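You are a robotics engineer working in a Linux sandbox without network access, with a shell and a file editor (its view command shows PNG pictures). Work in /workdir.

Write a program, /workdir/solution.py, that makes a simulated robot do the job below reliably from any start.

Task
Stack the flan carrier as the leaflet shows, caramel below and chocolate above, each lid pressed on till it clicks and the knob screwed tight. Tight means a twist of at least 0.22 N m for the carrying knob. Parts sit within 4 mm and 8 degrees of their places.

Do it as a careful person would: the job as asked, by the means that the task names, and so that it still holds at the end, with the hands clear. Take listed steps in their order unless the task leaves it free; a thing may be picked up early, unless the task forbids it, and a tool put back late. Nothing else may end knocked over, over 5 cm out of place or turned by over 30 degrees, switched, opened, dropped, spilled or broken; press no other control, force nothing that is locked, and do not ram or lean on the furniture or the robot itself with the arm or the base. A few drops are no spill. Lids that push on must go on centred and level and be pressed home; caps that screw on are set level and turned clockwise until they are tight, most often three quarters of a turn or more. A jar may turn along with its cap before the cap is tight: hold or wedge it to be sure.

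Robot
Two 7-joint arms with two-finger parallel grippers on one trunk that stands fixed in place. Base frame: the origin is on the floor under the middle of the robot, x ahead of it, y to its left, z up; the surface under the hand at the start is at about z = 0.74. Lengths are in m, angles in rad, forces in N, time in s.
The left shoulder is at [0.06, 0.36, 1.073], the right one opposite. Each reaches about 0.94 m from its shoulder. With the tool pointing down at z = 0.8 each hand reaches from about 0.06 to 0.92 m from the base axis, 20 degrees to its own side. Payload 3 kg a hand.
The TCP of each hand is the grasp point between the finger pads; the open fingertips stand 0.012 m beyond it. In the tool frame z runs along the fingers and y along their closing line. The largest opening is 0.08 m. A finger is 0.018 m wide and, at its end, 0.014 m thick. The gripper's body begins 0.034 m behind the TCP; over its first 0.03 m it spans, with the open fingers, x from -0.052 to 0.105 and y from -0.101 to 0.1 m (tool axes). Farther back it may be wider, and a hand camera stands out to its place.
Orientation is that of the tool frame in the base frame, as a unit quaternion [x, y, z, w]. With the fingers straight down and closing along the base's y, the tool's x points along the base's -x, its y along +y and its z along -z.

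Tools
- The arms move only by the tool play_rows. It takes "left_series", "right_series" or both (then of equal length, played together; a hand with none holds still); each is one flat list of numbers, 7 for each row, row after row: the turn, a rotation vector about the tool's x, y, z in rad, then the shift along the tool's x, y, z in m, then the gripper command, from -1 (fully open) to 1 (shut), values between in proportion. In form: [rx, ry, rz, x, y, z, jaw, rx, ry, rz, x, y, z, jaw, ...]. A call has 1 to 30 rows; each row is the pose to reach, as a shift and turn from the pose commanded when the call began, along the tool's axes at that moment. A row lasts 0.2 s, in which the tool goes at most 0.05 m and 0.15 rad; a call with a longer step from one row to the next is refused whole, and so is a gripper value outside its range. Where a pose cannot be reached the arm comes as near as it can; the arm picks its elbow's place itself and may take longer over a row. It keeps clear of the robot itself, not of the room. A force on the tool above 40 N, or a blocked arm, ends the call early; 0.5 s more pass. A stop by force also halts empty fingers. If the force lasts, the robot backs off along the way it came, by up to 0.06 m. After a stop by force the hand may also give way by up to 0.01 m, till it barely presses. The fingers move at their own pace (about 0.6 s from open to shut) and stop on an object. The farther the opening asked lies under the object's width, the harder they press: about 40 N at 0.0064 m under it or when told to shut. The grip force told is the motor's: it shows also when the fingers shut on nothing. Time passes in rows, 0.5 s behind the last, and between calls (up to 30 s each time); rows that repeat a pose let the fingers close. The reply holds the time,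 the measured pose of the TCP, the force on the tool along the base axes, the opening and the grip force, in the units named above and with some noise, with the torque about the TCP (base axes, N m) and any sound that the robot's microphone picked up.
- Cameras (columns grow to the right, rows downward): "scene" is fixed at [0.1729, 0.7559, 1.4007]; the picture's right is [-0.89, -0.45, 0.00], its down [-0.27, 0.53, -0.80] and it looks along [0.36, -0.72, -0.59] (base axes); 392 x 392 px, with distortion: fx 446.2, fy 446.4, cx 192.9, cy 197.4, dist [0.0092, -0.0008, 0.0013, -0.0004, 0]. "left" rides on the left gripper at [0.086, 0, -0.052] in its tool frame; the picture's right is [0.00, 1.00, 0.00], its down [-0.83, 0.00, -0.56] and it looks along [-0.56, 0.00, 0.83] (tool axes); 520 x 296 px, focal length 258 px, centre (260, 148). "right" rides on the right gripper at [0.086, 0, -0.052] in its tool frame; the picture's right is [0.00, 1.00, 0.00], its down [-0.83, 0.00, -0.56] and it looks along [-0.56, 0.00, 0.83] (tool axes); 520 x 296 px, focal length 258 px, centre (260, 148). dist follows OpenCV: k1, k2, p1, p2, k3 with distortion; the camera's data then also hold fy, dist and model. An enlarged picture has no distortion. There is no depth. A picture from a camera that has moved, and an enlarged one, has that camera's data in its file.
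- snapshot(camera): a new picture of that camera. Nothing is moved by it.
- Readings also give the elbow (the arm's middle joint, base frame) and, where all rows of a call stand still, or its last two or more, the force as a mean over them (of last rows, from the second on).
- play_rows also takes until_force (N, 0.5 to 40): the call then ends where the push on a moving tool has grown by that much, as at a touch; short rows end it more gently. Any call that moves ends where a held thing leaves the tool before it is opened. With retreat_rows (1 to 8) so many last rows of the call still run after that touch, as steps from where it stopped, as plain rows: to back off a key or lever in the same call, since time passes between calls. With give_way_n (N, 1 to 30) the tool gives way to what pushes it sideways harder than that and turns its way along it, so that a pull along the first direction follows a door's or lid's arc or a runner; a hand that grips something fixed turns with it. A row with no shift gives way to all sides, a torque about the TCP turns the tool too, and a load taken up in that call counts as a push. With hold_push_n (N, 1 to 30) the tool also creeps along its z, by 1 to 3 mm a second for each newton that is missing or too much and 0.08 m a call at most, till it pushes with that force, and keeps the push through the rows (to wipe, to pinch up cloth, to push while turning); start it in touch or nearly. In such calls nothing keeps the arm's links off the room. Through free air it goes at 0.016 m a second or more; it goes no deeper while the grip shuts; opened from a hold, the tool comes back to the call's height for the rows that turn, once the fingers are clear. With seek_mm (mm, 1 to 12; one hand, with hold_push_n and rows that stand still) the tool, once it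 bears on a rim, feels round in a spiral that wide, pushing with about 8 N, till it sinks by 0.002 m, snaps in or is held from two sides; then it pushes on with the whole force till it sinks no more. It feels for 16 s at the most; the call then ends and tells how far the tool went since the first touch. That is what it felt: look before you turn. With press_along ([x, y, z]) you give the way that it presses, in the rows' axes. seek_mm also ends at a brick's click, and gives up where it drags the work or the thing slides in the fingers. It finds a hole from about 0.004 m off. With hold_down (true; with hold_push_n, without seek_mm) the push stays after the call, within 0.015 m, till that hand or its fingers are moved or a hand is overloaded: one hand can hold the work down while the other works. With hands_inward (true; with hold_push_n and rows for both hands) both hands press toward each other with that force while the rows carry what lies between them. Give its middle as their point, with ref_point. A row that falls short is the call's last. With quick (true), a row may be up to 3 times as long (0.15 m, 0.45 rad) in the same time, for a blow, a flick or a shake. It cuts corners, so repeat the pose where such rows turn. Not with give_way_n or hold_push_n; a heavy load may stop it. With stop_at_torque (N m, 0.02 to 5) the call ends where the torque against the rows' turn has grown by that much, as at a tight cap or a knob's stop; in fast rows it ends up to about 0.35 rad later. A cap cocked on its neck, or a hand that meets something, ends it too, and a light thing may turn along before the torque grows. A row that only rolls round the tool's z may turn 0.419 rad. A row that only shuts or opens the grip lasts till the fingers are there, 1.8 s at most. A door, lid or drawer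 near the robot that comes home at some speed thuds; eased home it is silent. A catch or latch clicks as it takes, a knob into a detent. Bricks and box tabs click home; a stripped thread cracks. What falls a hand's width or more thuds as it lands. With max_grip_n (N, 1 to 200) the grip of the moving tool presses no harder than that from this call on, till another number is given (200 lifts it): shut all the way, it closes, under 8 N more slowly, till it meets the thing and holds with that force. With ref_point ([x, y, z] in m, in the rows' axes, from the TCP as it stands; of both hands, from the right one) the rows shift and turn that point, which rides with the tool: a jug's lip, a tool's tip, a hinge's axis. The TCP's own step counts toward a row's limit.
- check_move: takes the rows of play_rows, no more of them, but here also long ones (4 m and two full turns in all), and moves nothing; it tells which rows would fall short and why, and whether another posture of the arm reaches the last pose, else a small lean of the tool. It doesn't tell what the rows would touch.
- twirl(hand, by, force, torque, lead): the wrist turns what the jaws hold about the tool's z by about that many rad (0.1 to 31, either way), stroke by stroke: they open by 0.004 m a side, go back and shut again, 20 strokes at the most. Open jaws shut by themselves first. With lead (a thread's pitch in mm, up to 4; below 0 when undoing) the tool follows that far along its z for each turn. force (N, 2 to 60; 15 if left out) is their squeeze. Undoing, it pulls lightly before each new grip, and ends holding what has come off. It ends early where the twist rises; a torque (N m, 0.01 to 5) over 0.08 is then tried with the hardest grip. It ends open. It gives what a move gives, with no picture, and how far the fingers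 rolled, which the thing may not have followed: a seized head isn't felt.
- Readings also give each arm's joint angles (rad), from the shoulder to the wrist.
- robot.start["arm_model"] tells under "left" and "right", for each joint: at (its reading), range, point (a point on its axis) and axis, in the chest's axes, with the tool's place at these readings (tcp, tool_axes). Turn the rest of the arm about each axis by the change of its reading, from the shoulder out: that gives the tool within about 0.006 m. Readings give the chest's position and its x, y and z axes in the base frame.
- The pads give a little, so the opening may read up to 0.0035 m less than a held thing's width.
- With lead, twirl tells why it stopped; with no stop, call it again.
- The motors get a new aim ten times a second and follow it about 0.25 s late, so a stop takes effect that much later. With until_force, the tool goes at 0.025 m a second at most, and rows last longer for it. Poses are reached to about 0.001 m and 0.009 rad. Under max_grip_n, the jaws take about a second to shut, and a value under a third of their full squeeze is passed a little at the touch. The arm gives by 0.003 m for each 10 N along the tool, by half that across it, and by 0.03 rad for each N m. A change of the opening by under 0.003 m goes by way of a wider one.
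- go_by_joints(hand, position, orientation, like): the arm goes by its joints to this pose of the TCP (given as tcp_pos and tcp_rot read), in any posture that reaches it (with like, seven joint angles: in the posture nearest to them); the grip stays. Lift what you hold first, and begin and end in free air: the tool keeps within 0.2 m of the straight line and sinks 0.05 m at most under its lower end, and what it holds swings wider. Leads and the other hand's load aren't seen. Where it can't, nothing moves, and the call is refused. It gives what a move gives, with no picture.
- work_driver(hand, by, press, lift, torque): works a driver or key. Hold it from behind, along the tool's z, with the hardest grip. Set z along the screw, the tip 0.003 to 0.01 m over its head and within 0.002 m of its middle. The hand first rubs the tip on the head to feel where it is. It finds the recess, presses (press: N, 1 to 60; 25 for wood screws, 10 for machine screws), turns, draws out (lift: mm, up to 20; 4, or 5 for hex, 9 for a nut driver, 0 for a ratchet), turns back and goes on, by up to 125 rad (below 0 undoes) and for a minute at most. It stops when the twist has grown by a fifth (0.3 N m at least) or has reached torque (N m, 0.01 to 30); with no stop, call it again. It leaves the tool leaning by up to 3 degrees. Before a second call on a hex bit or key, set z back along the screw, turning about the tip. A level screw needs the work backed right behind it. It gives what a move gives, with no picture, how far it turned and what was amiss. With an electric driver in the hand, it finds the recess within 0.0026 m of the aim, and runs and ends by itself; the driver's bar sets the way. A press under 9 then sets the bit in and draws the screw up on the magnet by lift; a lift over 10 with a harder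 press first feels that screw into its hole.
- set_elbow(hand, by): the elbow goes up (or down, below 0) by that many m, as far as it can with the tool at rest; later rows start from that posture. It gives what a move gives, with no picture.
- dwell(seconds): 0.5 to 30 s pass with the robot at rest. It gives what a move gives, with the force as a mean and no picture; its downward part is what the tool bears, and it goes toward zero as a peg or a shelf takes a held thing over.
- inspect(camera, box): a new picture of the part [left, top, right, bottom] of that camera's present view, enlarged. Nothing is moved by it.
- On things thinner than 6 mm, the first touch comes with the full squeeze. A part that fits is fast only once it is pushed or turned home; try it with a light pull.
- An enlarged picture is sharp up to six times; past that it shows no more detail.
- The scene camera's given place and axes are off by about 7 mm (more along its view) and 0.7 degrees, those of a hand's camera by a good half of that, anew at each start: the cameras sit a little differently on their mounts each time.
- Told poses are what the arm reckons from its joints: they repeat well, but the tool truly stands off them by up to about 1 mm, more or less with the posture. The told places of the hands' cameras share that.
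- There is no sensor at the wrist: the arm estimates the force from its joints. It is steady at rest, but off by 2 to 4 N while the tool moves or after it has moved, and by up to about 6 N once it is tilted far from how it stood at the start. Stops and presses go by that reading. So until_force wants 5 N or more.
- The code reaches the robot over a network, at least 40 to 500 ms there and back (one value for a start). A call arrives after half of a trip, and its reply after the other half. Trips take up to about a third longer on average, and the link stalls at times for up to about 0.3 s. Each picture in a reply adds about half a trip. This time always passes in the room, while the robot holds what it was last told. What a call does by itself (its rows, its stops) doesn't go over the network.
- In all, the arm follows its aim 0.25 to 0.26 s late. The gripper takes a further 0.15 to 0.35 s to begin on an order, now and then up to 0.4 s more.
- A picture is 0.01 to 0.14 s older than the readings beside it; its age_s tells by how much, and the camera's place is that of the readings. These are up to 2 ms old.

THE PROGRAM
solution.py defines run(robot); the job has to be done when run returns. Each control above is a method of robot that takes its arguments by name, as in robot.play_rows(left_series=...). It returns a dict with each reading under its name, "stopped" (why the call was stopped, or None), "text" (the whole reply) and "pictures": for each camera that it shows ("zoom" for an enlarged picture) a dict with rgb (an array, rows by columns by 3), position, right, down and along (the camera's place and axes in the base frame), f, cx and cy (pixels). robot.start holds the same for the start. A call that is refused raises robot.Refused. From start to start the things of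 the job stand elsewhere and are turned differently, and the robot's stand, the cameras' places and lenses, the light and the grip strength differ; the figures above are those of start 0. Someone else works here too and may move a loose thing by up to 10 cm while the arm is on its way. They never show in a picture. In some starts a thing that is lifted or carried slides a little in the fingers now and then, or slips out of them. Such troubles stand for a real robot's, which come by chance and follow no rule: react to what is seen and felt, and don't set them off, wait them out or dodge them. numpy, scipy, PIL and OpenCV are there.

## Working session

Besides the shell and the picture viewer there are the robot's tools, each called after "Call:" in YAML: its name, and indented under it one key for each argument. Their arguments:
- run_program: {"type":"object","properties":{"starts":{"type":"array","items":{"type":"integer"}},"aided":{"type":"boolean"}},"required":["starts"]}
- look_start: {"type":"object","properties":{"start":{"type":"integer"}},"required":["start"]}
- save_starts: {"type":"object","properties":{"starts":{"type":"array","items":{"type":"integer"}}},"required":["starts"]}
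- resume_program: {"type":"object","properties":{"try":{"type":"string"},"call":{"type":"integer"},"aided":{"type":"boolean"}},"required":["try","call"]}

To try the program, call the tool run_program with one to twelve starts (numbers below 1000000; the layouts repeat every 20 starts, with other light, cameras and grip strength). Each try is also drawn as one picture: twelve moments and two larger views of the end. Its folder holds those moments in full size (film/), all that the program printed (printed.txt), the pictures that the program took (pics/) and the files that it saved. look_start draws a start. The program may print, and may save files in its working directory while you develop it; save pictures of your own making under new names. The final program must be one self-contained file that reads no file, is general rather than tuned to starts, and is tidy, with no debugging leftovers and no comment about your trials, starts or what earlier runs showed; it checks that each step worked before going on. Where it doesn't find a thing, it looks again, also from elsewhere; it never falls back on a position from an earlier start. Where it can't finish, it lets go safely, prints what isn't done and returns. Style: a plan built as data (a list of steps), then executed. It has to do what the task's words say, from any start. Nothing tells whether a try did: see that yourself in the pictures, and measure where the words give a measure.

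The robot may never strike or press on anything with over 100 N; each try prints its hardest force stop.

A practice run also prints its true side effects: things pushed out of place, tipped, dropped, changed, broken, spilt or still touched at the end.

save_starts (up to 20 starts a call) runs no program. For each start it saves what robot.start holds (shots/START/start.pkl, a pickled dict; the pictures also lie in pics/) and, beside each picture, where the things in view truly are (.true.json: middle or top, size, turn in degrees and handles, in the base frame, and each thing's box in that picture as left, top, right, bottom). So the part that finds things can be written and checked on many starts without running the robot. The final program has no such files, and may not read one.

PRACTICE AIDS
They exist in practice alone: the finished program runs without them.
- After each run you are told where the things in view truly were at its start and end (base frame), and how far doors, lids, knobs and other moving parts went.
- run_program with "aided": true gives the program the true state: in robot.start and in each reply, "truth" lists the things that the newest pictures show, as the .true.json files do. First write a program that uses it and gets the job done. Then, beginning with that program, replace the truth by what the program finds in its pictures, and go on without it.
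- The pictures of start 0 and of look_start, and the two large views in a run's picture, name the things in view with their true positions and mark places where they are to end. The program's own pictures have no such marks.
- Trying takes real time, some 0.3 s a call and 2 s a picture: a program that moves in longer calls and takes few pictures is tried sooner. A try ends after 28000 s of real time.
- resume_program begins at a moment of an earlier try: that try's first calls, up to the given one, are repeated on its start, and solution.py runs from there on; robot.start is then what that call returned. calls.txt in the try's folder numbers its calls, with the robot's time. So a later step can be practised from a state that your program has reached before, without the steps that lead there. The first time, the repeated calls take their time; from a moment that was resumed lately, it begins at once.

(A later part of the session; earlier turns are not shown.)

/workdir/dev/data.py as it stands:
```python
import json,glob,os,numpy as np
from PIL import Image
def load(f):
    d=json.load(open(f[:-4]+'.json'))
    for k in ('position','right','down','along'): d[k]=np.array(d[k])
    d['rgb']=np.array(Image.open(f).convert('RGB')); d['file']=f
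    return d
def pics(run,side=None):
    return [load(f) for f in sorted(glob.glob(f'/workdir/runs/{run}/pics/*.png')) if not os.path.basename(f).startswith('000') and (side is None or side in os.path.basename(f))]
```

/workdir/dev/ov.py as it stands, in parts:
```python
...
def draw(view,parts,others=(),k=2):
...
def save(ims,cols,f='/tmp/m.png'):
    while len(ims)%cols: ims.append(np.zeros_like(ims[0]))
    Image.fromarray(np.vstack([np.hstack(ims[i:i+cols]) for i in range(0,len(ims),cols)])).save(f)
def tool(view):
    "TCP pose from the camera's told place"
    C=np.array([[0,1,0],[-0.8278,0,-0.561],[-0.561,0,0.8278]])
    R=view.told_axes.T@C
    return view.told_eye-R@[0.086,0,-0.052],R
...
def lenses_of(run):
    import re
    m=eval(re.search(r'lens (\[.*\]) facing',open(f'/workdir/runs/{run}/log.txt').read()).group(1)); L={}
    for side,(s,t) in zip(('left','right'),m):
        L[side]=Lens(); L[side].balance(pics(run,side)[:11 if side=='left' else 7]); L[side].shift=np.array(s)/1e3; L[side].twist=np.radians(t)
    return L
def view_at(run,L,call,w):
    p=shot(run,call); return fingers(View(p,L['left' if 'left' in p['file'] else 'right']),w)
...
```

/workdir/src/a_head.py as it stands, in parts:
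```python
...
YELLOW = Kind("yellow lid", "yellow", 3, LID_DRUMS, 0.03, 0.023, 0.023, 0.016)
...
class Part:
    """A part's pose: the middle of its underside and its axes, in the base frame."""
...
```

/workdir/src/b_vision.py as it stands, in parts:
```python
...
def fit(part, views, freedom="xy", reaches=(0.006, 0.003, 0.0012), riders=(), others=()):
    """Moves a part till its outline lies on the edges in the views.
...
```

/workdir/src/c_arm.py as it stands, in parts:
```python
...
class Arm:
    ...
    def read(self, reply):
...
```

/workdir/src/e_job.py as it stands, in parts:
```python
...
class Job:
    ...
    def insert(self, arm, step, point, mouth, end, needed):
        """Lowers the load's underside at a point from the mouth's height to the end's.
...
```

```bash
cd /workdir; cut -c1-210 runs/018_start2/log.txt | grep -v "settled" | head -230
```

```text
[40 58 92] lens [([1.0, 1.8, -2.0], [-0.15, 0.05, -0.28]), ([-0.9, -1.2, -4.3], [0.24, 0.13, 0.07])] facing 179.8 cloud 6150
[40 58 92] base base@0.6394,0.1792 s0.77 T(-0.6,-0.8,0.0)
[40 58 92] loose short spacer@0.522,-0.088:5.6 long spacer@0.507,-0.151:5.5 rack@0.528,0.472:1.7 rack@0.780,0.492:1.5 caramel cup@0.679,-0.113:7.6 caramel cup@0.458,0.319:4.4 caramel cup@0.745,0.317:4.0 chocola
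[40 58 92] == short spacer None
[40 58 92] grip left short spacer@0.5223,-0.0876 s5.63 T(-0.7,-0.6,0.0) yaw -59 tilt 0 room 0.000
[42 76 105] hover short spacer@0.5233,-0.0874 s1.00 T(0.3,-0.4,0.0) d(1.0,0.2,0.0) cover 0.96
[45 83 112] level short spacer@0.5232,-0.0879 s1.00 T(0.2,-0.9,0.0) d(-0.0,-0.5,0.0)
[47 84 114] held short spacer@0.5231,-0.0885 s1.00 T(0.1,-1.5,0.0) d(-0.1,-0.6,0.0) [-0.7, -0.5, 18.5] 0.0186
[49 88 121] load short spacer@0.6381,0.1805,0.9004 s0.65 T(1.1,-1.5,-0.6) d(-0.1,-0.4,0.0) 0.0186 free short spacer@0.6361,0.1811,0.9018 s0.61 T(-0.9,-0.9,0.8) d(-2.0,0.5,1.4)
[49 88 121] base base@0.6393,0.1792 s0.84 T(-0.7,-0.8,0.0) d(-0.1,-0.0,0.0)
[56 101 136] insert (0, 0) [0.7, -0.2, 1.5] [4.3, -0.2, 2.9]
[57 101 137] base base@0.6392,0.1791 s0.77 T(-0.8,-0.9,0.0) d(-0.2,-0.1,0.0)
[60 104 141] confirm short spacer@0.6392,0.1791,0.7465 s0.98 T(0.2,-0.9,-1.5) d(0.0,0.0,-1.5) cover 0.91
[60 104 141] == rack None
[60 104 141] grip left rack@0.5278,0.4718 s1.71 y35.1 T(0.0,-1.1,0.0)y-55.0 yaw 13 tilt 0 room 0.030
[62 107 144] hover rack@0.5276,0.4719 s0.91 y35.1 T(-0.3,-1.0,0.0)y-55.0 d(-0.3,0.1,0.0) dy0.0 cover 0.97
[65 114 150] level rack@0.5274,0.4719 s0.69 y35.1 T(-0.4,-1.0,0.0)y-55.0 d(-0.2,-0.0,0.0) dy0.1
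[67 116 154] held rack@0.5276,0.4712 s0.79 y35.4 T(-0.2,-0.7,0.0)y-55.0 d(0.2,-0.7,0.0) dy0.3 [0.4, -0.5, 20.1] 0.0202
[69 120 161] load rack@0.6387,0.1788,0.9014 s0.84 y-0.4 T(-0.3,-0.2,1.4)y-90.0tilt1 d(-0.0,0.0,0.0) dy0.1 0.0202 free rack@0.6388,0.1788,0.9011 s0.86 y-0.4 T(-0.2,-0.2,1.1)y-90.0tilt1 d(0.1,-0.1,-0.3) dy-0.0
[69 120 161] base base@0.6392,0.1798 s0.71 T(-0.8,-0.2,0.0) d(-0.0,0.7,0.0)
[74 130 175] insert (0, 0) [0.5, 0.1, -0.3] [0.1, 0.3, 0.4]
[75 130 176] base base@0.6391,0.1798 s0.70 T(-0.9,-0.2,0.0) d(-0.1,0.0,0.0)
[78 133 180] confirm rack@0.6391,0.1798,0.7693 s0.90 y-0.4 T(-0.9,-0.2,1.3)y-90.0 d(0.0,0.0,1.3) dy0.1 cover 0.95
[78 133 180] == caramel cup 0
[78 133 180] grip right caramel cup@0.6796,-0.1128 s8.45 T(-0.4,-0.8,0.0) yaw 82 tilt 0 room 0.017
[81 141 187] hover caramel cup@0.6787,-0.1128 s1.00 T(-1.3,-0.8,0.0) d(-0.9,0.1,0.0) cover 0.93
[83 146 193] level caramel cup@0.6787,-0.1130 s0.95 T(-1.3,-1.0,0.0) d(0.0,-0.2,0.0)
[85 148 196] held caramel cup@0.6772,-0.1128 s1.00 T(-1.8,-0.8,0.0) d(-1.5,0.2,0.0) [-0.3, 1.3, 38.1] 0.0531
[87 152 202] load caramel cup@0.5928,0.1793,0.8363 s0.83 T(-2.2,-0.7,0.3) d(-0.5,-1.2,0.0) 0.0531 free caramel cup@0.5931,0.1795,0.8361 s0.72 T(-1.9,-0.5,0.1) d(0.3,0.2,-0.2)
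[87 152 202] tier 0 rack@0.6383,0.1797,0.7680 s0.93 y-0.4 T(-1.7,-0.3,0.0)y-90.0 d(-0.7,-0.0,0.0) dy0.1
[87 152 202] base base@0.6379,0.1797 s0.89 T(-2.1,-0.3,0.0) d(-1.2,-0.1,0.0)
[89 160 210] insert (0, 0) [0.6, 0.4, 4.0] [-1.6, 0.3, 0.0]
[92 163 214] confirm caramel cup@0.5891,0.1801,0.7520 s1.00 T(-2.9,-0.9,3.0)tilt3 d(-0.7,0.1,0.0) cover 0.90
[92 163 214] == caramel cup 1
[92 163 214] grip left caramel cup@0.7432,0.3171 s4.72 T(-1.8,0.1,0.0) yaw -79 tilt 0 room 0.014
[95 172 224] hover caramel cup@0.7452,0.3167 s1.00 T(0.2,-0.3,0.0) d(2.0,-0.4,0.0) cover 0.97
[97 178 229] level caramel cup@0.7446,0.3171 s0.73 T(-0.4,0.1,0.0) d(-0.6,0.5,0.0)
[102 183 235] held caramel cup@0.7442,0.3165 s0.65 T(0.2,-0.5,0.0) d(-0.5,-0.6,0.0) [-0.5, -0.2, 37.1] 0.0528
[104 188 242] load caramel cup@0.6617,0.1395,0.8372 s0.77 T(-0.3,0.5,0.2) d(-0.9,1.3,0.0) 0.0528 free caramel cup@0.6619,0.1394,0.8371 s0.77 T(-0.1,0.4,0.1) d(0.2,-0.1,-0.1)
[104 188 242] tier 0 rack@0.6401,0.1799,0.7680 s0.89 y-0.9 T(0.1,0.1,4.0)y-91.0tilt3 d(2.3,0.2,0.0) dy-0.6
[104 188 242] base base@0.6387,0.1795 s0.67 T(-1.3,-0.5,0.0) d(0.9,-0.2,0.0)
[111 200 262] insert (0, 0) [0.2, -0.1, 4.9] [0.0, 1.3, 1.5]
[114 203 268] confirm caramel cup@0.6617,0.1359,0.7520 s1.00 T(-1.3,-1.1,2.0)tilt2 d(-0.4,-1.6,0.0) cover 0.96
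[114 203 268] == caramel cup 2
[114 203 268] grip left caramel cup@0.4582,0.3195 s4.45 T(-0.8,-0.5,0.0) yaw -66 tilt 0 room 0.019
[116 206 272] hover caramel cup@0.4588,0.3197 s0.98 T(-0.2,-0.3,0.0) d(0.6,0.2,0.0) cover 0.97
[118 212 278] level caramel cup@0.4582,0.3213 s0.83 T(-0.8,1.3,0.0) d(-0.6,1.5,0.0)
[123 217 285] held caramel cup@0.4575,0.3204 s0.89 T(-0.5,0.4,0.0) d(-0.7,-0.9,0.0) [-0.8, -0.1, 37.0] 0.0528
[125 222 295] load caramel cup@0.6621,0.2211,0.8369 s0.83 T(-1.9,-0.9,-0.1) d(-1.5,0.6,0.0) 0.0528 free caramel cup@0.6621,0.2211,0.8369 s0.83 T(-1.9,-0.9,-0.1) d(0.0,0.0,-0.0)
[125 222 295] tier 0 rack@0.6393,0.1792,0.7680 s0.88 y-2.9 T(-0.7,-1.4,4.0)y-92.0tilt2 d(0.6,-0.3,0.0) dy-1.9
[125 222 295] base base@0.6382,0.1792 s0.74 T(-1.8,-0.8,0.0) d(-0.5,-0.2,0.0)
[128 230 310] insert (0, 0) [0.8, -0.6, 4.9] [-0.5, 1.1, 1.3]
[128 230 310] swing 2.704011905681029
[132 235 320] confirm caramel cup@0.6639,0.2201,0.7520 s1.00 T(-1.1,-0.9,0.0) d(1.6,-0.7,0.0) cover 0.92
[132 235 320] == yellow lid 0
[132 235 320] grip right yellow lid@0.6454,0.0081 s12.92 T(-1.6,0.1,0.0) yaw 47 tilt 0 room 0.017
[135 243 331] hover yellow lid@0.6456,0.0073 s0.98 T(-1.4,-0.7,0.0) d(0.2,-0.8,0.0) cover 0.99
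[137 249 338] level yellow lid@0.6448,0.0072 s0.94 T(-2.2,-0.8,0.0) d(-0.9,-0.1,0.0)
[142 253 344] held yellow lid@0.6441,0.0080 s0.91 T(-1.9,-1.0,0.0) d(-0.7,0.8,0.0) [0.1, 0.9, 23.4] 0.0147
[144 257 349] load yellow lid@0.5887,0.1786,0.8401 s0.66 T(-2.3,-0.4,0.1) d(-0.4,-0.3,0.0) 0.0147 free yellow lid@0.5876,0.1775,0.8417 s0.68 T(-3.4,-1.5,1.7) d(-1.1,-1.1,1.6)
[144 257 349] tier 0 rack@0.6379,0.1791,0.7680 s0.79 y-2.2 T(-2.1,-1.4,0.0)y-92.0 d(-0.3,-0.1,0.0) dy-2.2
[144 257 349] base base@0.6379,0.1797 s0.70 T(-2.1,-0.3,0.0) d(-0.3,0.5,0.0)
[144 257 349] cup caramel cup@0.5901,0.1815,0.7520 s0.92 T(-1.9,-0.5,0.0) d(0.2,-0.0,0.0) free caramel cup@0.5920,0.1830,0.7486 s0.92 T(0.0,1.0,-3.4) d(1.9,1.5,-3.4)
[147 263 359]    ! right [0.5912, 0.1814, 0.8094] ['heard: snap']
[147 263 359] insert (0, 0) [0.0, 0.3, 5.5] [-2.4, 1.4, -1.3]
[150 266 365] confirm yellow lid@0.5914,0.1807,0.7855 s0.79 T(-1.6,-0.3,-0.5) d(1.4,-0.8,0.0) cover 0.95
[150 266 365] == yellow lid 1
[150 266 365] grip left yellow lid@0.7505,0.0071 s11.25 T(-1.5,-0.9,0.0) yaw -27 tilt 0 room 0.023
[153 276 374] hover yellow lid@0.7512,0.0070 s0.92 T(-0.8,-1.0,0.0) d(0.7,-0.1,0.0) cover 0.99
[155 282 380] level yellow lid@0.7502,0.0075 s0.92 T(-1.8,-0.5,0.0) d(-1.0,0.5,0.0)
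[159 286 385] held yellow lid@0.7506,0.0067 s0.96 T(-0.4,-0.3,0.0) d(0.5,-0.8,0.0) [-0.8, -0.4, 23.4] 0.0147
[161 289 391] load yellow lid@0.6603,0.1367,0.8399 s0.87 T(-0.7,-1.3,-0.1) d(0.1,-0.4,0.0) 0.0147 free yellow lid@0.6590,0.1376,0.8412 s0.80 T(-2.0,-0.4,1.2) d(-1.3,0.9,1.3)
[161 289 391] tier 0 rack@0.6400,0.1795,0.7680 s0.89 y-0.7 T(0.0,-0.3,0.0)y-91.0 d(2.1,-0.2,0.0) dy1.5
[161 289 391] base base@0.6400,0.1790 s0.70 T(-0.0,-1.0,0.0) d(2.1,-0.6,0.0)
[161 289 391] cup caramel cup@0.6633,0.1375,0.7520 s1.00 T(-0.7,-0.5,0.0) d(-0.2,0.4,0.0) free caramel cup@0.6634,0.1375,0.7518 s1.00 T(-0.6,-0.5,-0.2) d(0.1,-0.1,-0.2)
[164 295 404]    ! left [0.6627, 0.1379, 0.8082] ['heard: snap']
[164 295 404] insert (0, 0) [0.0, -0.8, 4.3] [0.9, 0.3, 1.1]
[167 298 410] confirm yellow lid@0.6576,0.1350,0.7855 s0.94 T(-0.4,-1.0,-0.5) d(-5.8,-2.2,0.0) cover 0.99
[169 301 413] confirm yellow lid@0.6572,0.1350,0.7855 s1.00 T(-0.8,-1.0,-0.5) d(-6.3,-2.2,0.0) cover 0.99
[171 305 418] confirm yellow lid@0.6581,0.1350,0.7855 s1.00 T(0.1,-1.0,-0.5) d(-5.3,-2.2,0.0) cover 0.98
[171 305 418] == yellow lid 2
[171 305 418] grip left yellow lid@0.4914,0.2286 s9.05 T(0.4,-0.4,0.0) yaw -17 tilt 0 room 0.023
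[173 308 421] hover yellow lid@0.4909,0.2284 s0.94 T(-0.1,-0.6,0.0) d(-0.5,-0.2,0.0) cover 0.97
[176 315 429] level yellow lid@0.4903,0.2286 s0.96 T(-0.7,-0.4,0.0) d(-0.6,0.2,0.0)
[180 318 434] held yellow lid@0.4907,0.2277 s0.96 T(-0.3,-0.3,0.0) d(0.4,-0.9,0.0) [-0.6, -0.3, 23.3] 0.0144
[182 322 441] load yellow lid@0.6641,0.2197,0.8398 s0.74 T(-0.9,-1.3,0.8)tilt1 d(-1.1,-0.6,0.0) 0.0144 free yellow lid@0.6629,0.2190,0.8414 s0.83 T(-2.1,-2.0,2.4)tilt1 d(-1.1,-0.7,1.6)
[182 322 441] tier 0 rack@0.6381,0.1791,0.7680 s0.80 y-7.5 T(-0.8,-1.2,0.0)y-98.0 d(-1.9,0.1,0.0) dy-6.8
[182 322 441] base base@0.6386,0.1789 s0.67 T(-1.4,-1.1,0.0) d(-1.3,-0.1,0.0)
[182 322 441] cup caramel cup@0.6661,0.2162,0.7520 s0.97 T(-1.9,-1.8,0.0) d(-1.8,-0.8,0.0) free caramel cup@0.6670,0.2166,0.7506 s0.97 T(-1.0,-1.4,-1.4) d(0.9,0.4,-1.4)
[184 328 451]    ! left [0.6675, 0.2169, 0.8083] ['heard: snap']
[184 328 451] insert (0, 0) [0.9, 0.2, 4.5] [1.2, 0.4, 1.8]
[187 332 460] confirm yellow lid@0.6706,0.2146,0.7855 s1.00 T(-0.4,-0.4,-0.5) d(2.7,-2.3,0.0) cover 0.97
[187 332 460] == long spacer None
[191 337 467] grip left long spacer@0.5077,-0.1511 s0.95 T(-1.3,-1.1,0.0) yaw -49 tilt 0 room 0.031
[193 341 472] hover long spacer@0.5086,-0.1510 s1.00 T(-0.4,-1.0,0.0) d(0.9,0.2,0.0) cover 0.96
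[195 346 477] level long spacer@0.5091,-0.1519 s1.00 T(0.1,-1.9,0.0) d(0.5,-0.9,0.0)
[197 348 480] held long spacer@0.5085,-0.1520 s1.00 T(0.5,-2.0,0.0) d(-0.6,-0.1,0.0) [0.1, -0.8, 36.6] 0.0179
[199 352 488] load long spacer@0.6380,0.1792,0.9014 s0.78 T(1.0,-1.8,0.4)tilt1 d(-0.5,0.0,0.0) 0.0179 free long spacer@0.6349,0.1795,0.9038 s0.98 T(-2.1,-1.5,2.8)tilt1 d(-3.1,0.3,2.4)
[199 352 488] tier 0 rack@0.6386,0.1798,0.7680 s0.82 y-11.2 T(-0.2,0.1,0.0)y-101.0 d(-0.1,0.9,0.0) dy-3.7
[199 352 488] base base@0.6382,0.1791 s0.70 T(-0.8,-0.9,0.0) d(-0.5,0.3,0.0)
[202 362 507] insert (0, 0) [0.7, -0.2, 0.4] [3.5, -0.5, 2.4]
[203 362 508] tier 0 rack@0.6384,0.1797,0.7680 s0.82 y-11.0 T(-0.4,-0.0,0.0)y-101.0 d(0.2,0.5,0.0) dy0.1
[203 362 508] base base@0.6375,0.1791 s0.78 T(-1.5,-0.9,0.0) d(-0.6,-0.0,0.0)
[206 366 514] confirm long spacer@0.6375,0.1791,0.7912 s0.82 T(-0.5,-0.9,1.2) d(0.0,0.0,1.2) cover 0.93
[206 366 514] == rack None
[206 366 514] grip left rack@0.7796,0.4918 s2.32 y-14.8 T(-0.0,-0.1,0.0)y-105.0 yaw -5 tilt 0 room 0.022
[208 370 518] hover rack@0.7788,0.4915 s0.89 y-14.7 T(-0.8,-0.4,0.0)y-105.0 d(-0.8,-0.3,0.0) dy0.0 cover 0.97
[210 375 526] level rack@0.7787,0.4918 s0.77 y-14.8 T(-0.9,-0.1,0.0)y-105.0 d(-0.0,0.2,0.0) dy-0.0
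[212 377 530] held rack@0.7784,0.4905 s0.78 y-15.0 T(-1.2,-0.4,0.0)y-105.0 d(-0.4,-1.3,0.0) dy-0.2 [0.4, -0.7, 20.7] 0.0214
[214 382 538] load rack@0.6361,0.1797,0.9012 s0.82 y-11.4 T(-0.6,-1.0,0.2)y-101.0 d(-0.1,0.4,0.0) dy-0.2 0.0214 free rack@0.6364,0.1797,0.9007 s0.87 y-11.4 T(-0.4,-1.1,-0.3)y-101.0 d(0.2,-0.1,-0.5) dy0.0
[214 382 538] tier 0 rack@0.6383,0.1801,0.7680 s0.73 y-11.4 T(-0.4,0.4,0.0)y-101.0 d(0.8,0.9,0.0) dy-0.4
[214 382 538] base base@0.6378,0.1789 s0.65 T(-1.2,-1.1,0.0) d(0.2,-0.3,0.0)
[220 393 556] insert (0, 0) [0.4, 0.3, 0.1] [-0.9, 0.3, 0.1]
[221 393 557] tier 0 rack@0.6381,0.1797,0.7680 s0.84 y-10.8 T(-0.7,-0.0,0.0)y-101.0 d(0.3,0.8,0.0) dy0.6
[221 393 557] base base@0.6378,0.1792 s0.59 T(-1.2,-0.8,0.0) d(0.1,0.4,0.0)
[224 396 564] confirm rack@0.6378,0.1792,0.8313 s0.92 y-11.5 T(-0.9,-0.5,1.3)y-101.0 d(0.0,0.0,1.3) dy-0.0 cover 0.86
[224 396 564] == chocolate cup 0
[224 396 564] grip left chocolate cup@0.6241,0.3209 s9.56 T(0.1,-0.1,0.0) yaw -109 tilt 0 room 0.026
[226 401 573] hover chocolate cup@0.6248,0.3202 s1.00 T(0.8,-0.8,0.0) d(0.8,-0.8,0.0) cover 0.67
[228 406 580] level chocolate cup@0.6251,0.3210 s0.65 T(1.1,0.0,0.0) d(0.2,0.8,0.0)
[233 412 588] held chocolate cup@0.6259,0.3218 s0.79 T(0.9,0.8,0.0) d(0.8,0.8,0.0) [0.6, 0.1, 37.5] 0.0531
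[236 419 601] load chocolate cup@0.5911,0.1884,0.8992 s0.96 T(-0.9,-1.6,0.2) d(-0.1,-0.7,0.0) 0.0531 free chocolate cup@0.5891,0.1874,0.9007 s1.00 T(-2.9,-2.6,1.7) d(-2.0,-1.0,1.5)
[236 419 601] tier 1 rack@0.6382,0.1791,0.8300 s0.98 y-11.5 T(-0.6,-0.6,0.0)y-101.0 d(0.4,-0.2,0.0) dy0.0
[236 419 601] base base@0.6367,0.1788 s0.66 T(-2.3,-1.2,0.0) d(-1.1,-0.4,0.0)
[241 429 619] insert (0, 0) [1.1, -0.1, 4.0] [-0.6, 0.9, 1.6]
[244 432 625] confirm chocolate cup@0.5886,0.1882,0.8140 s1.00 T(-3.4,-1.8,5.0)tilt3 d(-1.1,-0.2,0.0) cover 0.90
[244 432 625] == chocolate cup 1
[244 432 625] grip left chocolate cup@0.5334,0.0442 s9.24 T(-0.6,-0.8,0.0) yaw 71 tilt 0 room 0.018
[246 435 629] hover chocolate cup@0.5330,0.0434 s1.00 T(-1.0,-1.6,0.0) d(-0.4,-0.8,0.0) cover 0.96
[248 440 638] level chocolate cup@0.5329,0.0429 s0.93 T(-1.1,-2.1,0.0) d(-0.1,-0.5,0.0)
[251 443 642] held chocolate cup@0.5322,0.0433 s1.00 T(-0.8,-1.7,0.0) d(-0.7,0.4,0.0) [0.1, 0.3, 37.2] 0.0528
[253 449 651] load chocolate cup@0.6525,0.1326,0.8989 s0.85 T(-0.5,0.6,-0.1) d(0.4,-0.9,0.0) 0.0528 free chocolate cup@0.6517,0.1333,0.8996 s0.88 T(-1.3,1.3,0.6) d(-0.8,0.7,0.7)
[253 449 652] tier 1 rack@0.6390,0.1796,0.8300 s0.87 y-11.8 T(0.2,-0.2,4.0)y-101.0tilt3 d(2.2,0.8,0.0) dy-0.3
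[253 449 652] base base@0.6376,0.1795 s0.67 T(-1.4,-0.5,0.0) d(0.9,0.7,0.0)
[255 456 666] insert (0, 0) [-0.3, -0.0, 4.7] [1.2, 0.3, 2.3]
[258 459 672] confirm chocolate cup@0.6523,0.1331,0.8140 s1.00 T(-0.7,-0.9,2.0)tilt3 d(-0.3,-0.8,0.0) cover 0.96
[258 459 672] == chocolate cup 2
[258 459 672] grip left chocolate cup@0.7696,0.1735 s7.44 T(0.6,-1.5,0.0) yaw -150 tilt 0 room -0.003
[260 464 678] hover chocolate cup@0.7697,0.1737 s1.00 T(0.7,-1.3,0.0) d(0.1,0.3,0.0) cover 0.96
[262 470 684] level chocolate cup@0.7698,0.1740 s0.74 T(0.8,-1.0,0.0) d(0.0,0.3,0.0)
[264 472 687] held chocolate cup@0.7704,0.1733 s0.73 T(0.4,-0.7,0.0) d(0.6,-0.7,0.0) [-0.0, 0.6, 36.7] 0.0531
[267 480 698] load chocolate cup@0.6669,0.2153,0.8983 s0.85 T(-2.1,-0.7,0.3) d(-2.3,-0.9,0.0) 0.0531 free chocolate cup@0.6662,0.2152,0.8987 s0.84 T(-2.8,-0.8,0.7) d(-0.7,-0.1,0.4)
[273 493 715] down chocolate cup@0.4838,0.2282 s20.00
[273 493 715] == chocolate cup 2
[273 493 715] grip left chocolate cup@0.4838,0.2282 s20.00 yaw -17 tilt 0 room 0.026
[275 495 718] hover chocolate cup@0.4831,0.2274 s1.00 T(-0.9,-0.6,0.0) d(-0.6,-0.9,0.0) cover 0.70
[277 501 724] level chocolate cup@0.4815,0.2278 s0.81 T(-2.5,-0.2,0.0) d(-1.6,0.4,0.0)
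[280 504 728] held chocolate cup@0.4824,0.2278 s0.84 T(-0.6,0.8,0.0) d(0.9,0.0,0.0) [-0.5, 0.4, 36.9] 0.0531
[282 507 733] load chocolate cup@0.6698,0.2145,0.8982 s0.84 T(-1.2,-0.5,0.2)tilt1 d(-0.3,0.1,0.0) 0.0531 free chocolate cup@0.6689,0.2143,0.8988 s0.88 T(-2.1,-0.7,0.8)tilt1 d(-0.9,-0.2,0.6)
[282 507 733] tier 1 rack@0.6378,0.1792,0.8300 s0.85 y-13.0 T(-0.9,-0.3,4.0)y-102.0tilt3 d(0.2,-0.3,0.0) dy-1.2
[282 507 733] base base@0.6373,0.1784 s0.62 T(-1.7,-1.6,0.0) d(-0.3,-1.1,0.0)
[285 515 746] insert (0, 0) [0.2, -0.2, 4.6] [0.7, 2.2, 1.0]
[285 515 746] swing 2.169159504786826
[289 520 756] confirm chocolate cup@0.6691,0.2137,0.8140 s1.00 T(-0.9,-1.3,0.0) d(0.2,-1.0,0.0) cover 0.80
[289 520 756] == red lid 0
[289 520 756] grip left red lid@0.4980,0.1345 s17.16 T(-1.0,-0.5,0.0) yaw 3 tilt 0 room 0.012
[291 522 760] hover red lid@0.4979,0.1344 s0.92 T(-1.1,-0.6,0.0) d(-0.1,-0.1,0.0) cover 0.99
[294 529 769] level red lid@0.4977,0.1341 s0.96 T(-1.3,-0.9,0.0) d(-0.2,-0.3,0.0)
[298 532 774] held red lid@0.4975,0.1333 s0.98 T(-1.5,-0.7,0.0) d(-0.3,-0.7,0.0) [-0.2, -0.6, 23.4] 0.0147
[300 535 780] load red lid@0.5896,0.1881,0.9024 s0.84 T(-1.4,-0.9,0.4)tilt1 d(-0.4,0.3,0.0) 0.0147 free red lid@0.5886,0.1877,0.9035 s0.87 T(-2.4,-1.3,1.5)tilt1 d(-0.9,-0.4,1.1)
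[300 535 780] tier 1 rack@0.6374,0.1782,0.8300 s0.87 y-12.4 T(-1.4,-1.4,0.0)y-102.0 d(0.0,-0.3,0.0) dy-1.4
[300 535 780] base base@0.6371,0.1786 s0.63 T(-1.9,-1.4,0.0) d(-0.3,0.2,0.0)
[300 535 780] cup chocolate cup@0.5903,0.1884,0.8140 s1.00 T(-1.7,-1.6,0.0) d(0.1,-0.5,0.0) free chocolate cup@0.5903,0.1884,0.8139 s1.00 T(-1.7,-1.6,-0.1) d(0.0,0.0,-0.1)
[302 540 789]    ! left [0.5906, 0.1887, 0.8711] ['heard: snap']
[302 540 789] insert (0, 0) [0.3, 0.0, 5.2] [-0.9, 1.1, 2.4]
[305 543 795] confirm red lid@0.5918,0.1883,0.8475 s1.00 T(-0.2,-1.7,-0.5) d(1.6,-0.6,0.0) cover 0.68
[305 543 795] == red lid 1
[305 543 795] grip right red lid@0.7783,-0.1199 s17.61 yaw 18 tilt 0 room 0.023
[308 551 804] hover red lid@0.7777,-0.1199 s1.00 d(-0.6,0.0,0.0) cover 0.99
[310 557 811] level red lid@0.7767,-0.1199 s0.92 d(-0.9,0.0,0.0)
[313 560 815] held red lid@0.7769,-0.1198 s0.93 d(0.1,0.2,0.0) [-0.4, 0.1, 22.9] 0.0147
[319 573 832] down red lid@0.6189,-0.0304 s20.00
[319 573 833] grip left red lid@0.6189,-0.0304 s20.00 yaw -35 tilt 0 room 0.013
[322 582 843] hover red lid@0.6195,-0.0280 s1.00 d(0.6,2.4,0.0) cover 1.00
[324 588 850] level red lid@0.6187,-0.0278 s0.90 d(-0.8,0.2,0.0)
[329 592 856] held red lid@0.6182,-0.0279 s0.98 d(-0.4,-0.1,0.0) [-0.2, -0.8, 23.0] 0.0147
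[331 596 864] load red lid@0.6512,0.1337,0.9028 s0.80 d(0.5,0.3,0.0) 0.0147 free red lid@0.6511,0.1338,0.9030 s0.80 d(-0.1,0.1,0.2)
[331 596 864] tier 1 rack@0.6383,0.1798,0.8300 s0.86 y-12.3 T(-0.5,-0.7,0.0)y-102.0 d(1.2,1.2,0.0) dy0.1
[331 596 864] base base@0.6381,0.1798 s0.69 T(-0.9,-0.2,0.0) d(1.0,1.2,0.0)
[331 596 864] cup chocolate cup@0.6522,0.1346,0.8140 s1.00 T(-0.8,-0.4,0.0) d(-0.4,0.6,0.0) free chocolate cup@0.6515,0.1353,0.8156 s1.00 T(-1.5,0.3,1.6) d(-0.7,0.6,1.6)
[335 603 879]    ! left [0.6533, 0.1343, 0.8697] ['heard: snap']
[335 603 879] insert (0, 0) [1.3, -0.9, 4.2] [0.1, 3.6, 5.2]
[338 606 885] confirm red lid@0.6512,0.1335,0.8475 s0.98 d(-1.5,-0.6,0.0) cover 0.99
[338 606 885] == red lid 2
[338 606 885] grip left red lid@0.4431,-0.0309 s11.13 yaw -46 tilt 0 room 0.023
[340 609 890] hover red lid@0.4436,-0.0315 s0.97 d(0.5,-0.6,0.0) cover 0.99
[342 614 898] level red lid@0.4432,-0.0313 s0.96 d(-0.4,0.2,0.0)
[344 616 900] held red lid@0.4429,-0.0317 s0.98 d(-0.3,-0.4,0.0) [0.2, -0.8, 22.8] 0.0147
[346 620 907] load red lid@0.6694,0.2163,0.9025 s0.83 d(-0.7,0.4,0.0) 0.0147 free red lid@0.6683,0.2160,0.9038 s0.87 d(-1.1,-0.3,1.3)
[346 620 907] tier 1 rack@0.6372,0.1791,0.8300 s0.87 y-14.0 T(-1.5,-1.0,1.0)y-104.0 d(-0.9,-0.7,0.0) dy-1.7
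[346 620 907] base base@0.6374,0.1784 s0.65 T(-1.6,-1.6,0.0) d(-0.7,-1.4,0.0)
[346 620 907] cup chocolate cup@0.6695,0.2124,0.8140 s1.00 T(-1.5,-1.6,0.0) d(-1.2,-0.5,0.0) free chocolate cup@0.6691,0.2123,0.8147 s1.00 T(-1.9,-1.7,0.7) d(-0.4,-0.1,0.7)
[349 626 919]    ! left [0.6703, 0.2134, 0.87] ['heard: snap']
[349 626 919] insert (0, 0) [0.3, 0.4, 4.7] [2.2, 2.3, 1.8]
[352 629 925] confirm red lid@0.6698,0.2128,0.8475 s0.98 d(-0.9,-0.2,0.0) cover 0.60
[352 629 925] == washer None
[352 629 926] grip left washer@0.5947,-0.1198 s12.11 T(-0.3,-1.8,0.0) yaw -87 tilt 0 room 0.010
[354 634 931] hover washer@0.5947,-0.1197 s1.00 T(-0.3,-1.7,0.0) d(-0.0,0.1,0.0) cover 0.95
[357 641 939] level washer@0.5947,-0.1198 s1.00 T(-0.3,-1.8,0.0) d(-0.0,-0.1,0.0)
[359 643 943] held washer@0.5946,-0.1198 s1.00 T(-0.4,-1.8,0.0) d(-0.0,0.0,0.0) [-0.1, -0.3, 13.5] 0.0262
[361 647 950] load washer@0.6354,0.1789,0.9002 s0.96 T(-0.6,-1.1,0.2) d(-0.9,0.1,0.0) 0.0262 free washer@0.6333,0.1792,0.9019 s0.96 T(-2.7,-0.8,1.9) d(-2.2,0.4,1.7)
[361 647 950] tier 1 rack@0.6369,0.1791,0.8300 s0.85 y-13.8 T(-0.8,-0.0,1.0)y-104.0 d(-0.5,0.6,0.0) dy0.2
[361 647 950] base base@0.6377,0.1794 s0.67 T(-1.3,-0.6,0.0) d(0.3,1.0,0.0)
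[363 653 960] insert (0, 0) [1.0, -0.0, 2.3] [0.0, 1.3, 4.2]
[364 653 961] tier 1 rack@0.6376,0.1784,0.8300 s0.89 y-13.8 T(-1.0,-0.7,1.0)y-104.0 d(-0.0,-1.0,0.0) dy0.0
[364 653 961] base base@0.6381,0.1791 s0.77 T(-0.9,-0.9,0.0) d(0.4,-0.3,0.0)
[367 656 970] confirm washer@0.6381,0.1791,0.8517 s0.93 T(0.1,-0.9,-0.3) d(0.0,0.0,-0.3) cover 0.78
[367 656 970] == knob None
[367 656 970] grip left knob@0.5343,-0.0320 s10.55 yaw -100 tilt 0 room 0.023
[369 660 976] hover knob@0.5348,-0.0322 s0.79 d(0.5,-0.2,0.0) cover 0.93
[371 665 981] level knob@0.5349,-0.0321 s0.76 d(0.1,0.1,0.0)
[374 668 985] held knob@0.5347,-0.0320 s0.94 d(-0.1,0.0,0.0) [0.2, 0.3, 49.7] 0.0362
[376 673 992] load knob@0.6373,0.1786,0.9018 s0.91 d(-1.2,-1.1,0.0) 0.0362 free knob@0.6372,0.1786,0.9019 s0.91 d(-0.1,0.0,0.1)
[376 673 992] tier 1 rack@0.6372,0.1791,0.8300 s0.88 y-11.7 T(-0.6,-0.6,0.0)y-101.0 d(-0.9,0.0,0.0) dy2.1
[376 673 992] base base@0.6371,0.1794 s0.72 T(-1.9,-0.6,0.0) d(-1.0,0.3,0.0)
[380 680 1009] insert (0, 0) [0.9, -0.8, 7.6] [0.0, 1.0, 1.6]
[381 748 1191]    ! left [0.6385, 0.1794, 0.9129] ['fingers rolled: 19.722', 'strokes: 7']
[381 748 1191] twirl 19.722 None 3.2
[382 815 1340]    ! left [0.6387, 0.1793, 0.9114] ['fingers rolled: 15.708', 'strokes: 6']
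[382 815 1340] twirl 15.708 None 1.7
[383 842 1385]    ! left [0.6386, 0.1792, 0.9112] ['fingers rolled: 2.356', 'strokes: 3', 'stopped: the twist at the wrist rose to the torque asked for']
[383 842 1385] twirl 2.356 the twist at the wrist rose to the torque asked for 1.5
[389 853 1409] twist 0.28 0.08
[390 855 1413] twist 0.15 0.08
[391 856 1417] twist 0.27 0.08
[392 858 1421] twist 0.36 0.08
[393 860 1426] twist 0.39 0.08
[396 863 1430] confirm knob@0.6371,0.1794,0.8574 s0.45 d(0.0,0.0,-2.6) cover 0.83
[398 870 1434] end [-10.8, -11.7] real 1434s cpu 31s
```

```bash
cd /workdir; for s in 4; do echo "=== $s"; cat runs/018_start$s/printed.txt | head -20; grep -E "load|held|down|twirl|twist|!|blocked|width|end|swing" runs/018_start$s/log.txt | grep -v "heard: snap" | sed -e 's/ free .*//' | cut -c1-170 | awk '/yellow|knob|twirl|twist|!|end|blocked/' ; done
```

```text
=== 4
caramel cup: the caramel cup slid in the fingers
yellow lid: the yellow lid slid in the fingers
yellow lid: the yellow lid slid in the fingers
yellow lid: the yellow lid slid in the fingers
yellow lid: the yellow lid slid in the fingers
yellow lid: the yellow lid slid in the fingers
long spacer: the long spacer slid in the fingers
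red lid: the red lid slid in the fingers
knob: the knob did not get tight
knob: no knob was found
knob: no knob was found
knob: the right hand did not get where it was sent
knob: the right hand did not get where it was sent
Stopped: the right hand did not get where it was sent
Not done: knob
[58 109 156]    ! right [0.7018, 0.0301, 0.8482] ['heard: thud']
[154 296 409] held yellow lid@0.4753,-0.1237 s0.98 T(1.3,0.3,0.0) d(1.1,-0.2,0.0) [0.0, -0.9, 23.1] 0.0146
[156 299 415] load yellow lid@0.6528,0.0348,0.8401 s0.59 T(1.8,0.8,-0.9) d(0.3,0.8,0.0) 0.0146
[171 324 449] held yellow lid@0.5710,-0.1359 s0.81 T(1.0,1.1,0.0)tilt1 d(1.9,0.2,0.0) [0.3, -1.6, 22.7] 0.0148
[174 331 460] load yellow lid@0.7272,-0.0080,0.8387 s0.98 T(1.2,0.0,-0.3)tilt1 d(0.7,2.9,0.0) 0.0148
[180 345 478] down yellow lid@0.6131,-0.1471 s20.00
[187 357 492] held yellow lid@0.6137,-0.1435 s0.96 T(0.7,0.5,0.0) d(-0.1,0.4,0.0) [-0.1, 0.6, 23.4] 0.0148
[189 361 499] load yellow lid@0.7270,-0.0089,0.8407 s0.96 T(1.0,0.1,-0.3) d(0.0,0.8,0.0) 0.0148
[203 383 532] held yellow lid@0.7353,-0.2416 s0.96 T(0.3,0.4,0.0) d(-0.2,0.6,0.0) [-0.2, 1.4, 22.2] 0.0148
[209 397 552] down yellow lid@0.6126,-0.1460 s20.00
[220 417 576] held yellow lid@0.6115,-0.1463 s1.00 T(-0.5,0.7,0.0) d(-0.6,-0.3,0.0) [-0.6, -0.7, 22.6] 0.0151
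[222 423 589] load yellow lid@0.7285,0.0750,0.8401 s0.71 T(-0.5,2.0,0.1)tilt1 d(-0.0,2.4,0.0) 0.0151
[228 438 617] down yellow lid@0.6132,-0.1468 s20.00
[235 452 635] held yellow lid@0.6115,-0.1451 s1.00 T(-0.5,0.9,0.0) d(-1.0,-0.2,0.0) [0.2, -0.7, 23.1] 0.0148
[237 457 645] load yellow lid@0.7288,0.0754,0.8403 s0.70 T(-1.2,1.4,0.3) d(-0.3,2.5,0.0) 0.0148
[243 472 667] down yellow lid@0.6121,-0.1464 s20.00
[253 489 695] held yellow lid@0.6118,-0.1444 s1.00 T(-0.2,0.6,0.0) d(-0.4,0.0,0.0) [0.6, -0.5, 22.5] 0.0148
[255 495 704] load yellow lid@0.7269,0.0756,0.8409 s0.70 T(-0.1,1.6,-0.1) d(-0.1,2.4,0.0) 0.0148
[261 509 725] down yellow lid@0.6128,-0.1464 s20.00
[268 523 739] held yellow lid@0.6116,-0.1447 s1.00 T(-0.4,1.3,0.0) d(-1.0,0.1,0.0) [0.2, -0.6, 22.6] 0.0148
[270 529 748] load yellow lid@0.7291,0.0748,0.8412 s0.76 T(-0.9,1.8,0.2) d(-0.3,2.5,0.0) 0.0148
[276 544 767] down yellow lid@0.6129,-0.1464 s20.00
[283 557 783] held yellow lid@0.6122,-0.1444 s1.00 T(-0.8,1.6,0.0) d(-0.5,-0.2,0.0) [-0.1, -0.4, 23.1] 0.0148
[285 563 792] load yellow lid@0.7269,0.0754,0.8414 s0.67 T(-1.1,1.4,0.4) d(-0.4,2.0,0.0) 0.0148
[517 1005 1516] held knob@0.8778,-0.2462 s0.60 d(0.2,-0.1,0.0) [21.7, -0.3, 48.5] 0.0359
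[523 1017 1534] down knob@0.7595,-0.2606 s20.00
[532 1030 1551] held knob@0.7607,-0.2578 s0.91 d(0.1,0.9,0.0) [-0.5, 0.4, 49.8] 0.0364
[534 1034 1557] load knob@0.7043,0.0322,0.9009 s0.69 d(0.2,-0.3,0.0) 0.0364
[540 1108 1684]    ! right [0.7029, 0.0298, 0.9129] ['fingers rolled: 17.453', 'strokes: 7']
[540 1108 1684] twirl 17.453 None 3.1
[541 1172 1803]    ! right [0.7029, 0.0301, 0.9096] ['fingers rolled: 15.533', 'strokes: 6']
[541 1172 1803] twirl 15.533 None -0.2
[542 1208 1885]    ! right [0.7029, 0.0305, 0.9075] ['fingers rolled: 4.992', 'strokes: 4', 'stopped: the twist at the wrist rose to the torque asked for']
[542 1208 1885] twirl 4.992 the twist at the wrist rose to the torque asked for -2.3
[548 1220 1922] twist 0.12 0.04
[549 1222 1927] twist 0.13 0.04
[550 1224 1933] twist 0.0 0.04
[551 1226 1939] twist -0.04 0.04
[552 1228 1945] twist 0.26 0.04
[553 1229 1951] twist 0.25 0.04
[554 1231 1958] twist 0.25 0.04
[555 1233 1964] twist 0.03 0.04
[556 1235 1970] twist 0.07 0.04
[557 1237 1976] twist 0.24 0.04
[558 1238 1981] twist 0.14 0.04
[559 1240 1987] twist 0.1 0.04
[565 1248 2054]    ! right [0.7196, -0.3002, 1.042] ['heard: thud, thud', 'stopped in row 1 (right hand): the held thing left the tool; the commanded pose is now the meas
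[798 1657 2556]    ! right [0.7189, -0.0945, 0.9903] ['right hand out of reach, approached as far as the arm can: row 7 (row 7: joint 1 at its end (1 is at the shoulder);
[799 1658 2557]    ! right [0.7193, -0.0951, 0.9903] ['right hand out of reach, approached as far as the arm can: row 3 (row 3: joint 1 at its end (1 is at the shoulder);
[804 1666 2566]    ! right [0.7199, -0.1077, 1.0412] ['right hand out of reach, approached as far as the arm can: row 7 (row 7: joint 1 at its end (1 is at the shoulder);
[805 1668 2568]    ! right [0.7202, -0.108, 1.0408] ['right hand out of reach, approached as far as the arm can: row 3 (row 3: joint 1 at its end (1 is at the shoulder); 
[806 1672 2571] end [-1.0, 6.1] real 2571s cpu 67s
```

```bash
cd /workdir; for s in 17 14 19 1; do echo "=== $s"; cat runs/018_start$s/printed.txt | head -20; done; ls runs/018_start4 runs/018_start4/film
```

```text
=== 17
caramel cup: the caramel cup slid in the fingers
red lid: the right hand did not get where it was sent
red lid: the right hand did not get where it was sent
red lid: the right hand did not get where it was sent
red lid: the right hand did not get where it was sent
red lid: the right hand did not get where it was sent
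Stopped: the right hand did not get where it was sent
Not done: red lid, red lid, red lid, washer, knob
=== 14
chocolate cup: no chocolate cup could be gripped
knob: the knob did not run down its thread
knob: no knob was found
knob: no knob was found
knob: no knob was found
knob: no knob was found
Stopped: no knob was found
Not done: knob
=== 19
caramel cup: the caramel cup slid in the fingers
caramel cup: the caramel cup would not go on
caramel cup: the caramel cup slid in the fingers
caramel cup: the caramel cup would not go on
caramel cup: the caramel cup slid in the fingers
Stopped: the caramel cup slid in the fingers
Not done: caramel cup, yellow lid, yellow lid, yellow lid, long spacer, rack, chocolate cup, chocolate cup, chocolate cup, red lid, red lid, red lid, washer, knob
=== 1
rack: the rack slid in the fingers
caramel cup: the caramel cup slid in the fingers
yellow lid: the yellow lid slid in the fingers
chocolate cup: the chocolate cup is not at its place
chocolate cup: no chocolate cup was found
chocolate cup: no chocolate cup was found
chocolate cup: no chocolate cup could be gripped
chocolate cup: no chocolate cup could be gripped
Stopped: no chocolate cup could be gripped
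Not done: chocolate cup, red lid, red lid, red lid, washer, knob
runs/018_start4:
calls.txt
cloud.npy
film
film.png
log.txt
pics
printed.txt
solution.py

runs/018_start4/film:
00_0s.png
01_39s.png
02_106s.png
03_159s.png
04_260s.png
05_368s.png
06_571s.png
07_794s.png
08_984s.png
09_1172s.png
10_1446s.png
11_1672s.png
```

```bash
cd /workdir; grep -E "^\[(16[5-9]|17[0-4]|21[5-9]|22[0-2]) " runs/018_start4/log.txt | cut -c1-200; head -1 runs/018_start4/log.txt; cat > dev/t_ld.py <<'E'
import sys; sys.path.insert(0,'/workdir/dev')
exec(open('/workdir/dev/ov.py').read())
run='018_start4'; L=lenses_of(run)
ims=[]
for call,pos in ((171,(0.5710,-0.1359,0.74)),(174,(0.7272,-0.0080,0.8387)),(220,(0.6115,-0.1463,0.74)),(222,(0.7285,0.0750,0.8401))):
    v=view_at(run,L,call,0.0148); p=fit(Part(YELLOW,np.array(pos)),[v]); t,R=tool(v)
    print(call,(R.T@(p.pos-t)*1000).round(1),p.score)
    ims.append(draw(v,[p],k=3)[0:620,380:1180])
save(ims,2)
E
python dev/t_ld.py
```

```text
[166 315 439] hover yellow lid@0.5688,-0.1361 s1.00 T(0.8,0.9,0.0) d(0.1,0.2,0.0) cover 1.00
[168 321 445] level yellow lid@0.5690,-0.1361 s0.82 T(1.0,0.9,0.0) d(0.2,0.0,0.0)
[171 324 449] held yellow lid@0.5710,-0.1359 s0.81 T(1.0,1.1,0.0)tilt1 d(1.9,0.2,0.0) [0.3, -1.6, 22.7] 0.0148
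[174 331 460] load yellow lid@0.7272,-0.0080,0.8387 s0.98 T(1.2,0.0,-0.3)tilt1 d(0.7,2.9,0.0) 0.0148 free yellow lid@0.7260,-0.0074,0.8400 s0.96 T(0.0,0.6,1.0)tilt1 d(-1.2,0.6,1.3)
[215 413 570] level yellow lid@0.6121,-0.1461 s0.92 T(0.1,0.9,0.0) d(-0.1,0.4,0.0)
[220 417 576] held yellow lid@0.6115,-0.1463 s1.00 T(-0.5,0.7,0.0) d(-0.6,-0.3,0.0) [-0.6, -0.7, 22.6] 0.0151
[222 423 589] load yellow lid@0.7285,0.0750,0.8401 s0.71 T(-0.5,2.0,0.1)tilt1 d(-0.0,2.4,0.0) 0.0151 free yellow lid@0.7268,0.0740,0.8421 s0.78 T(-2.2,1.0,2.1)tilt1 d(-1.7,-0.9,2.0)
[40 61 108] lens [([5.3, -0.9, -1.4], [-0.1, -0.33, -0.09]), ([-3.5, 2.8, -2.2], [-0.06, -0.24, -0.06])] facing 178.7 cloud 6229
171 [ 1.3 -0.4 22.4] 0.8260869565217391
174 [ 1.  -0.3 22.6] 1.0
220 [-2.  -0.  23.3] 1.0
222 [-1.9  0.3 23.2] 0.6956521739130435
```

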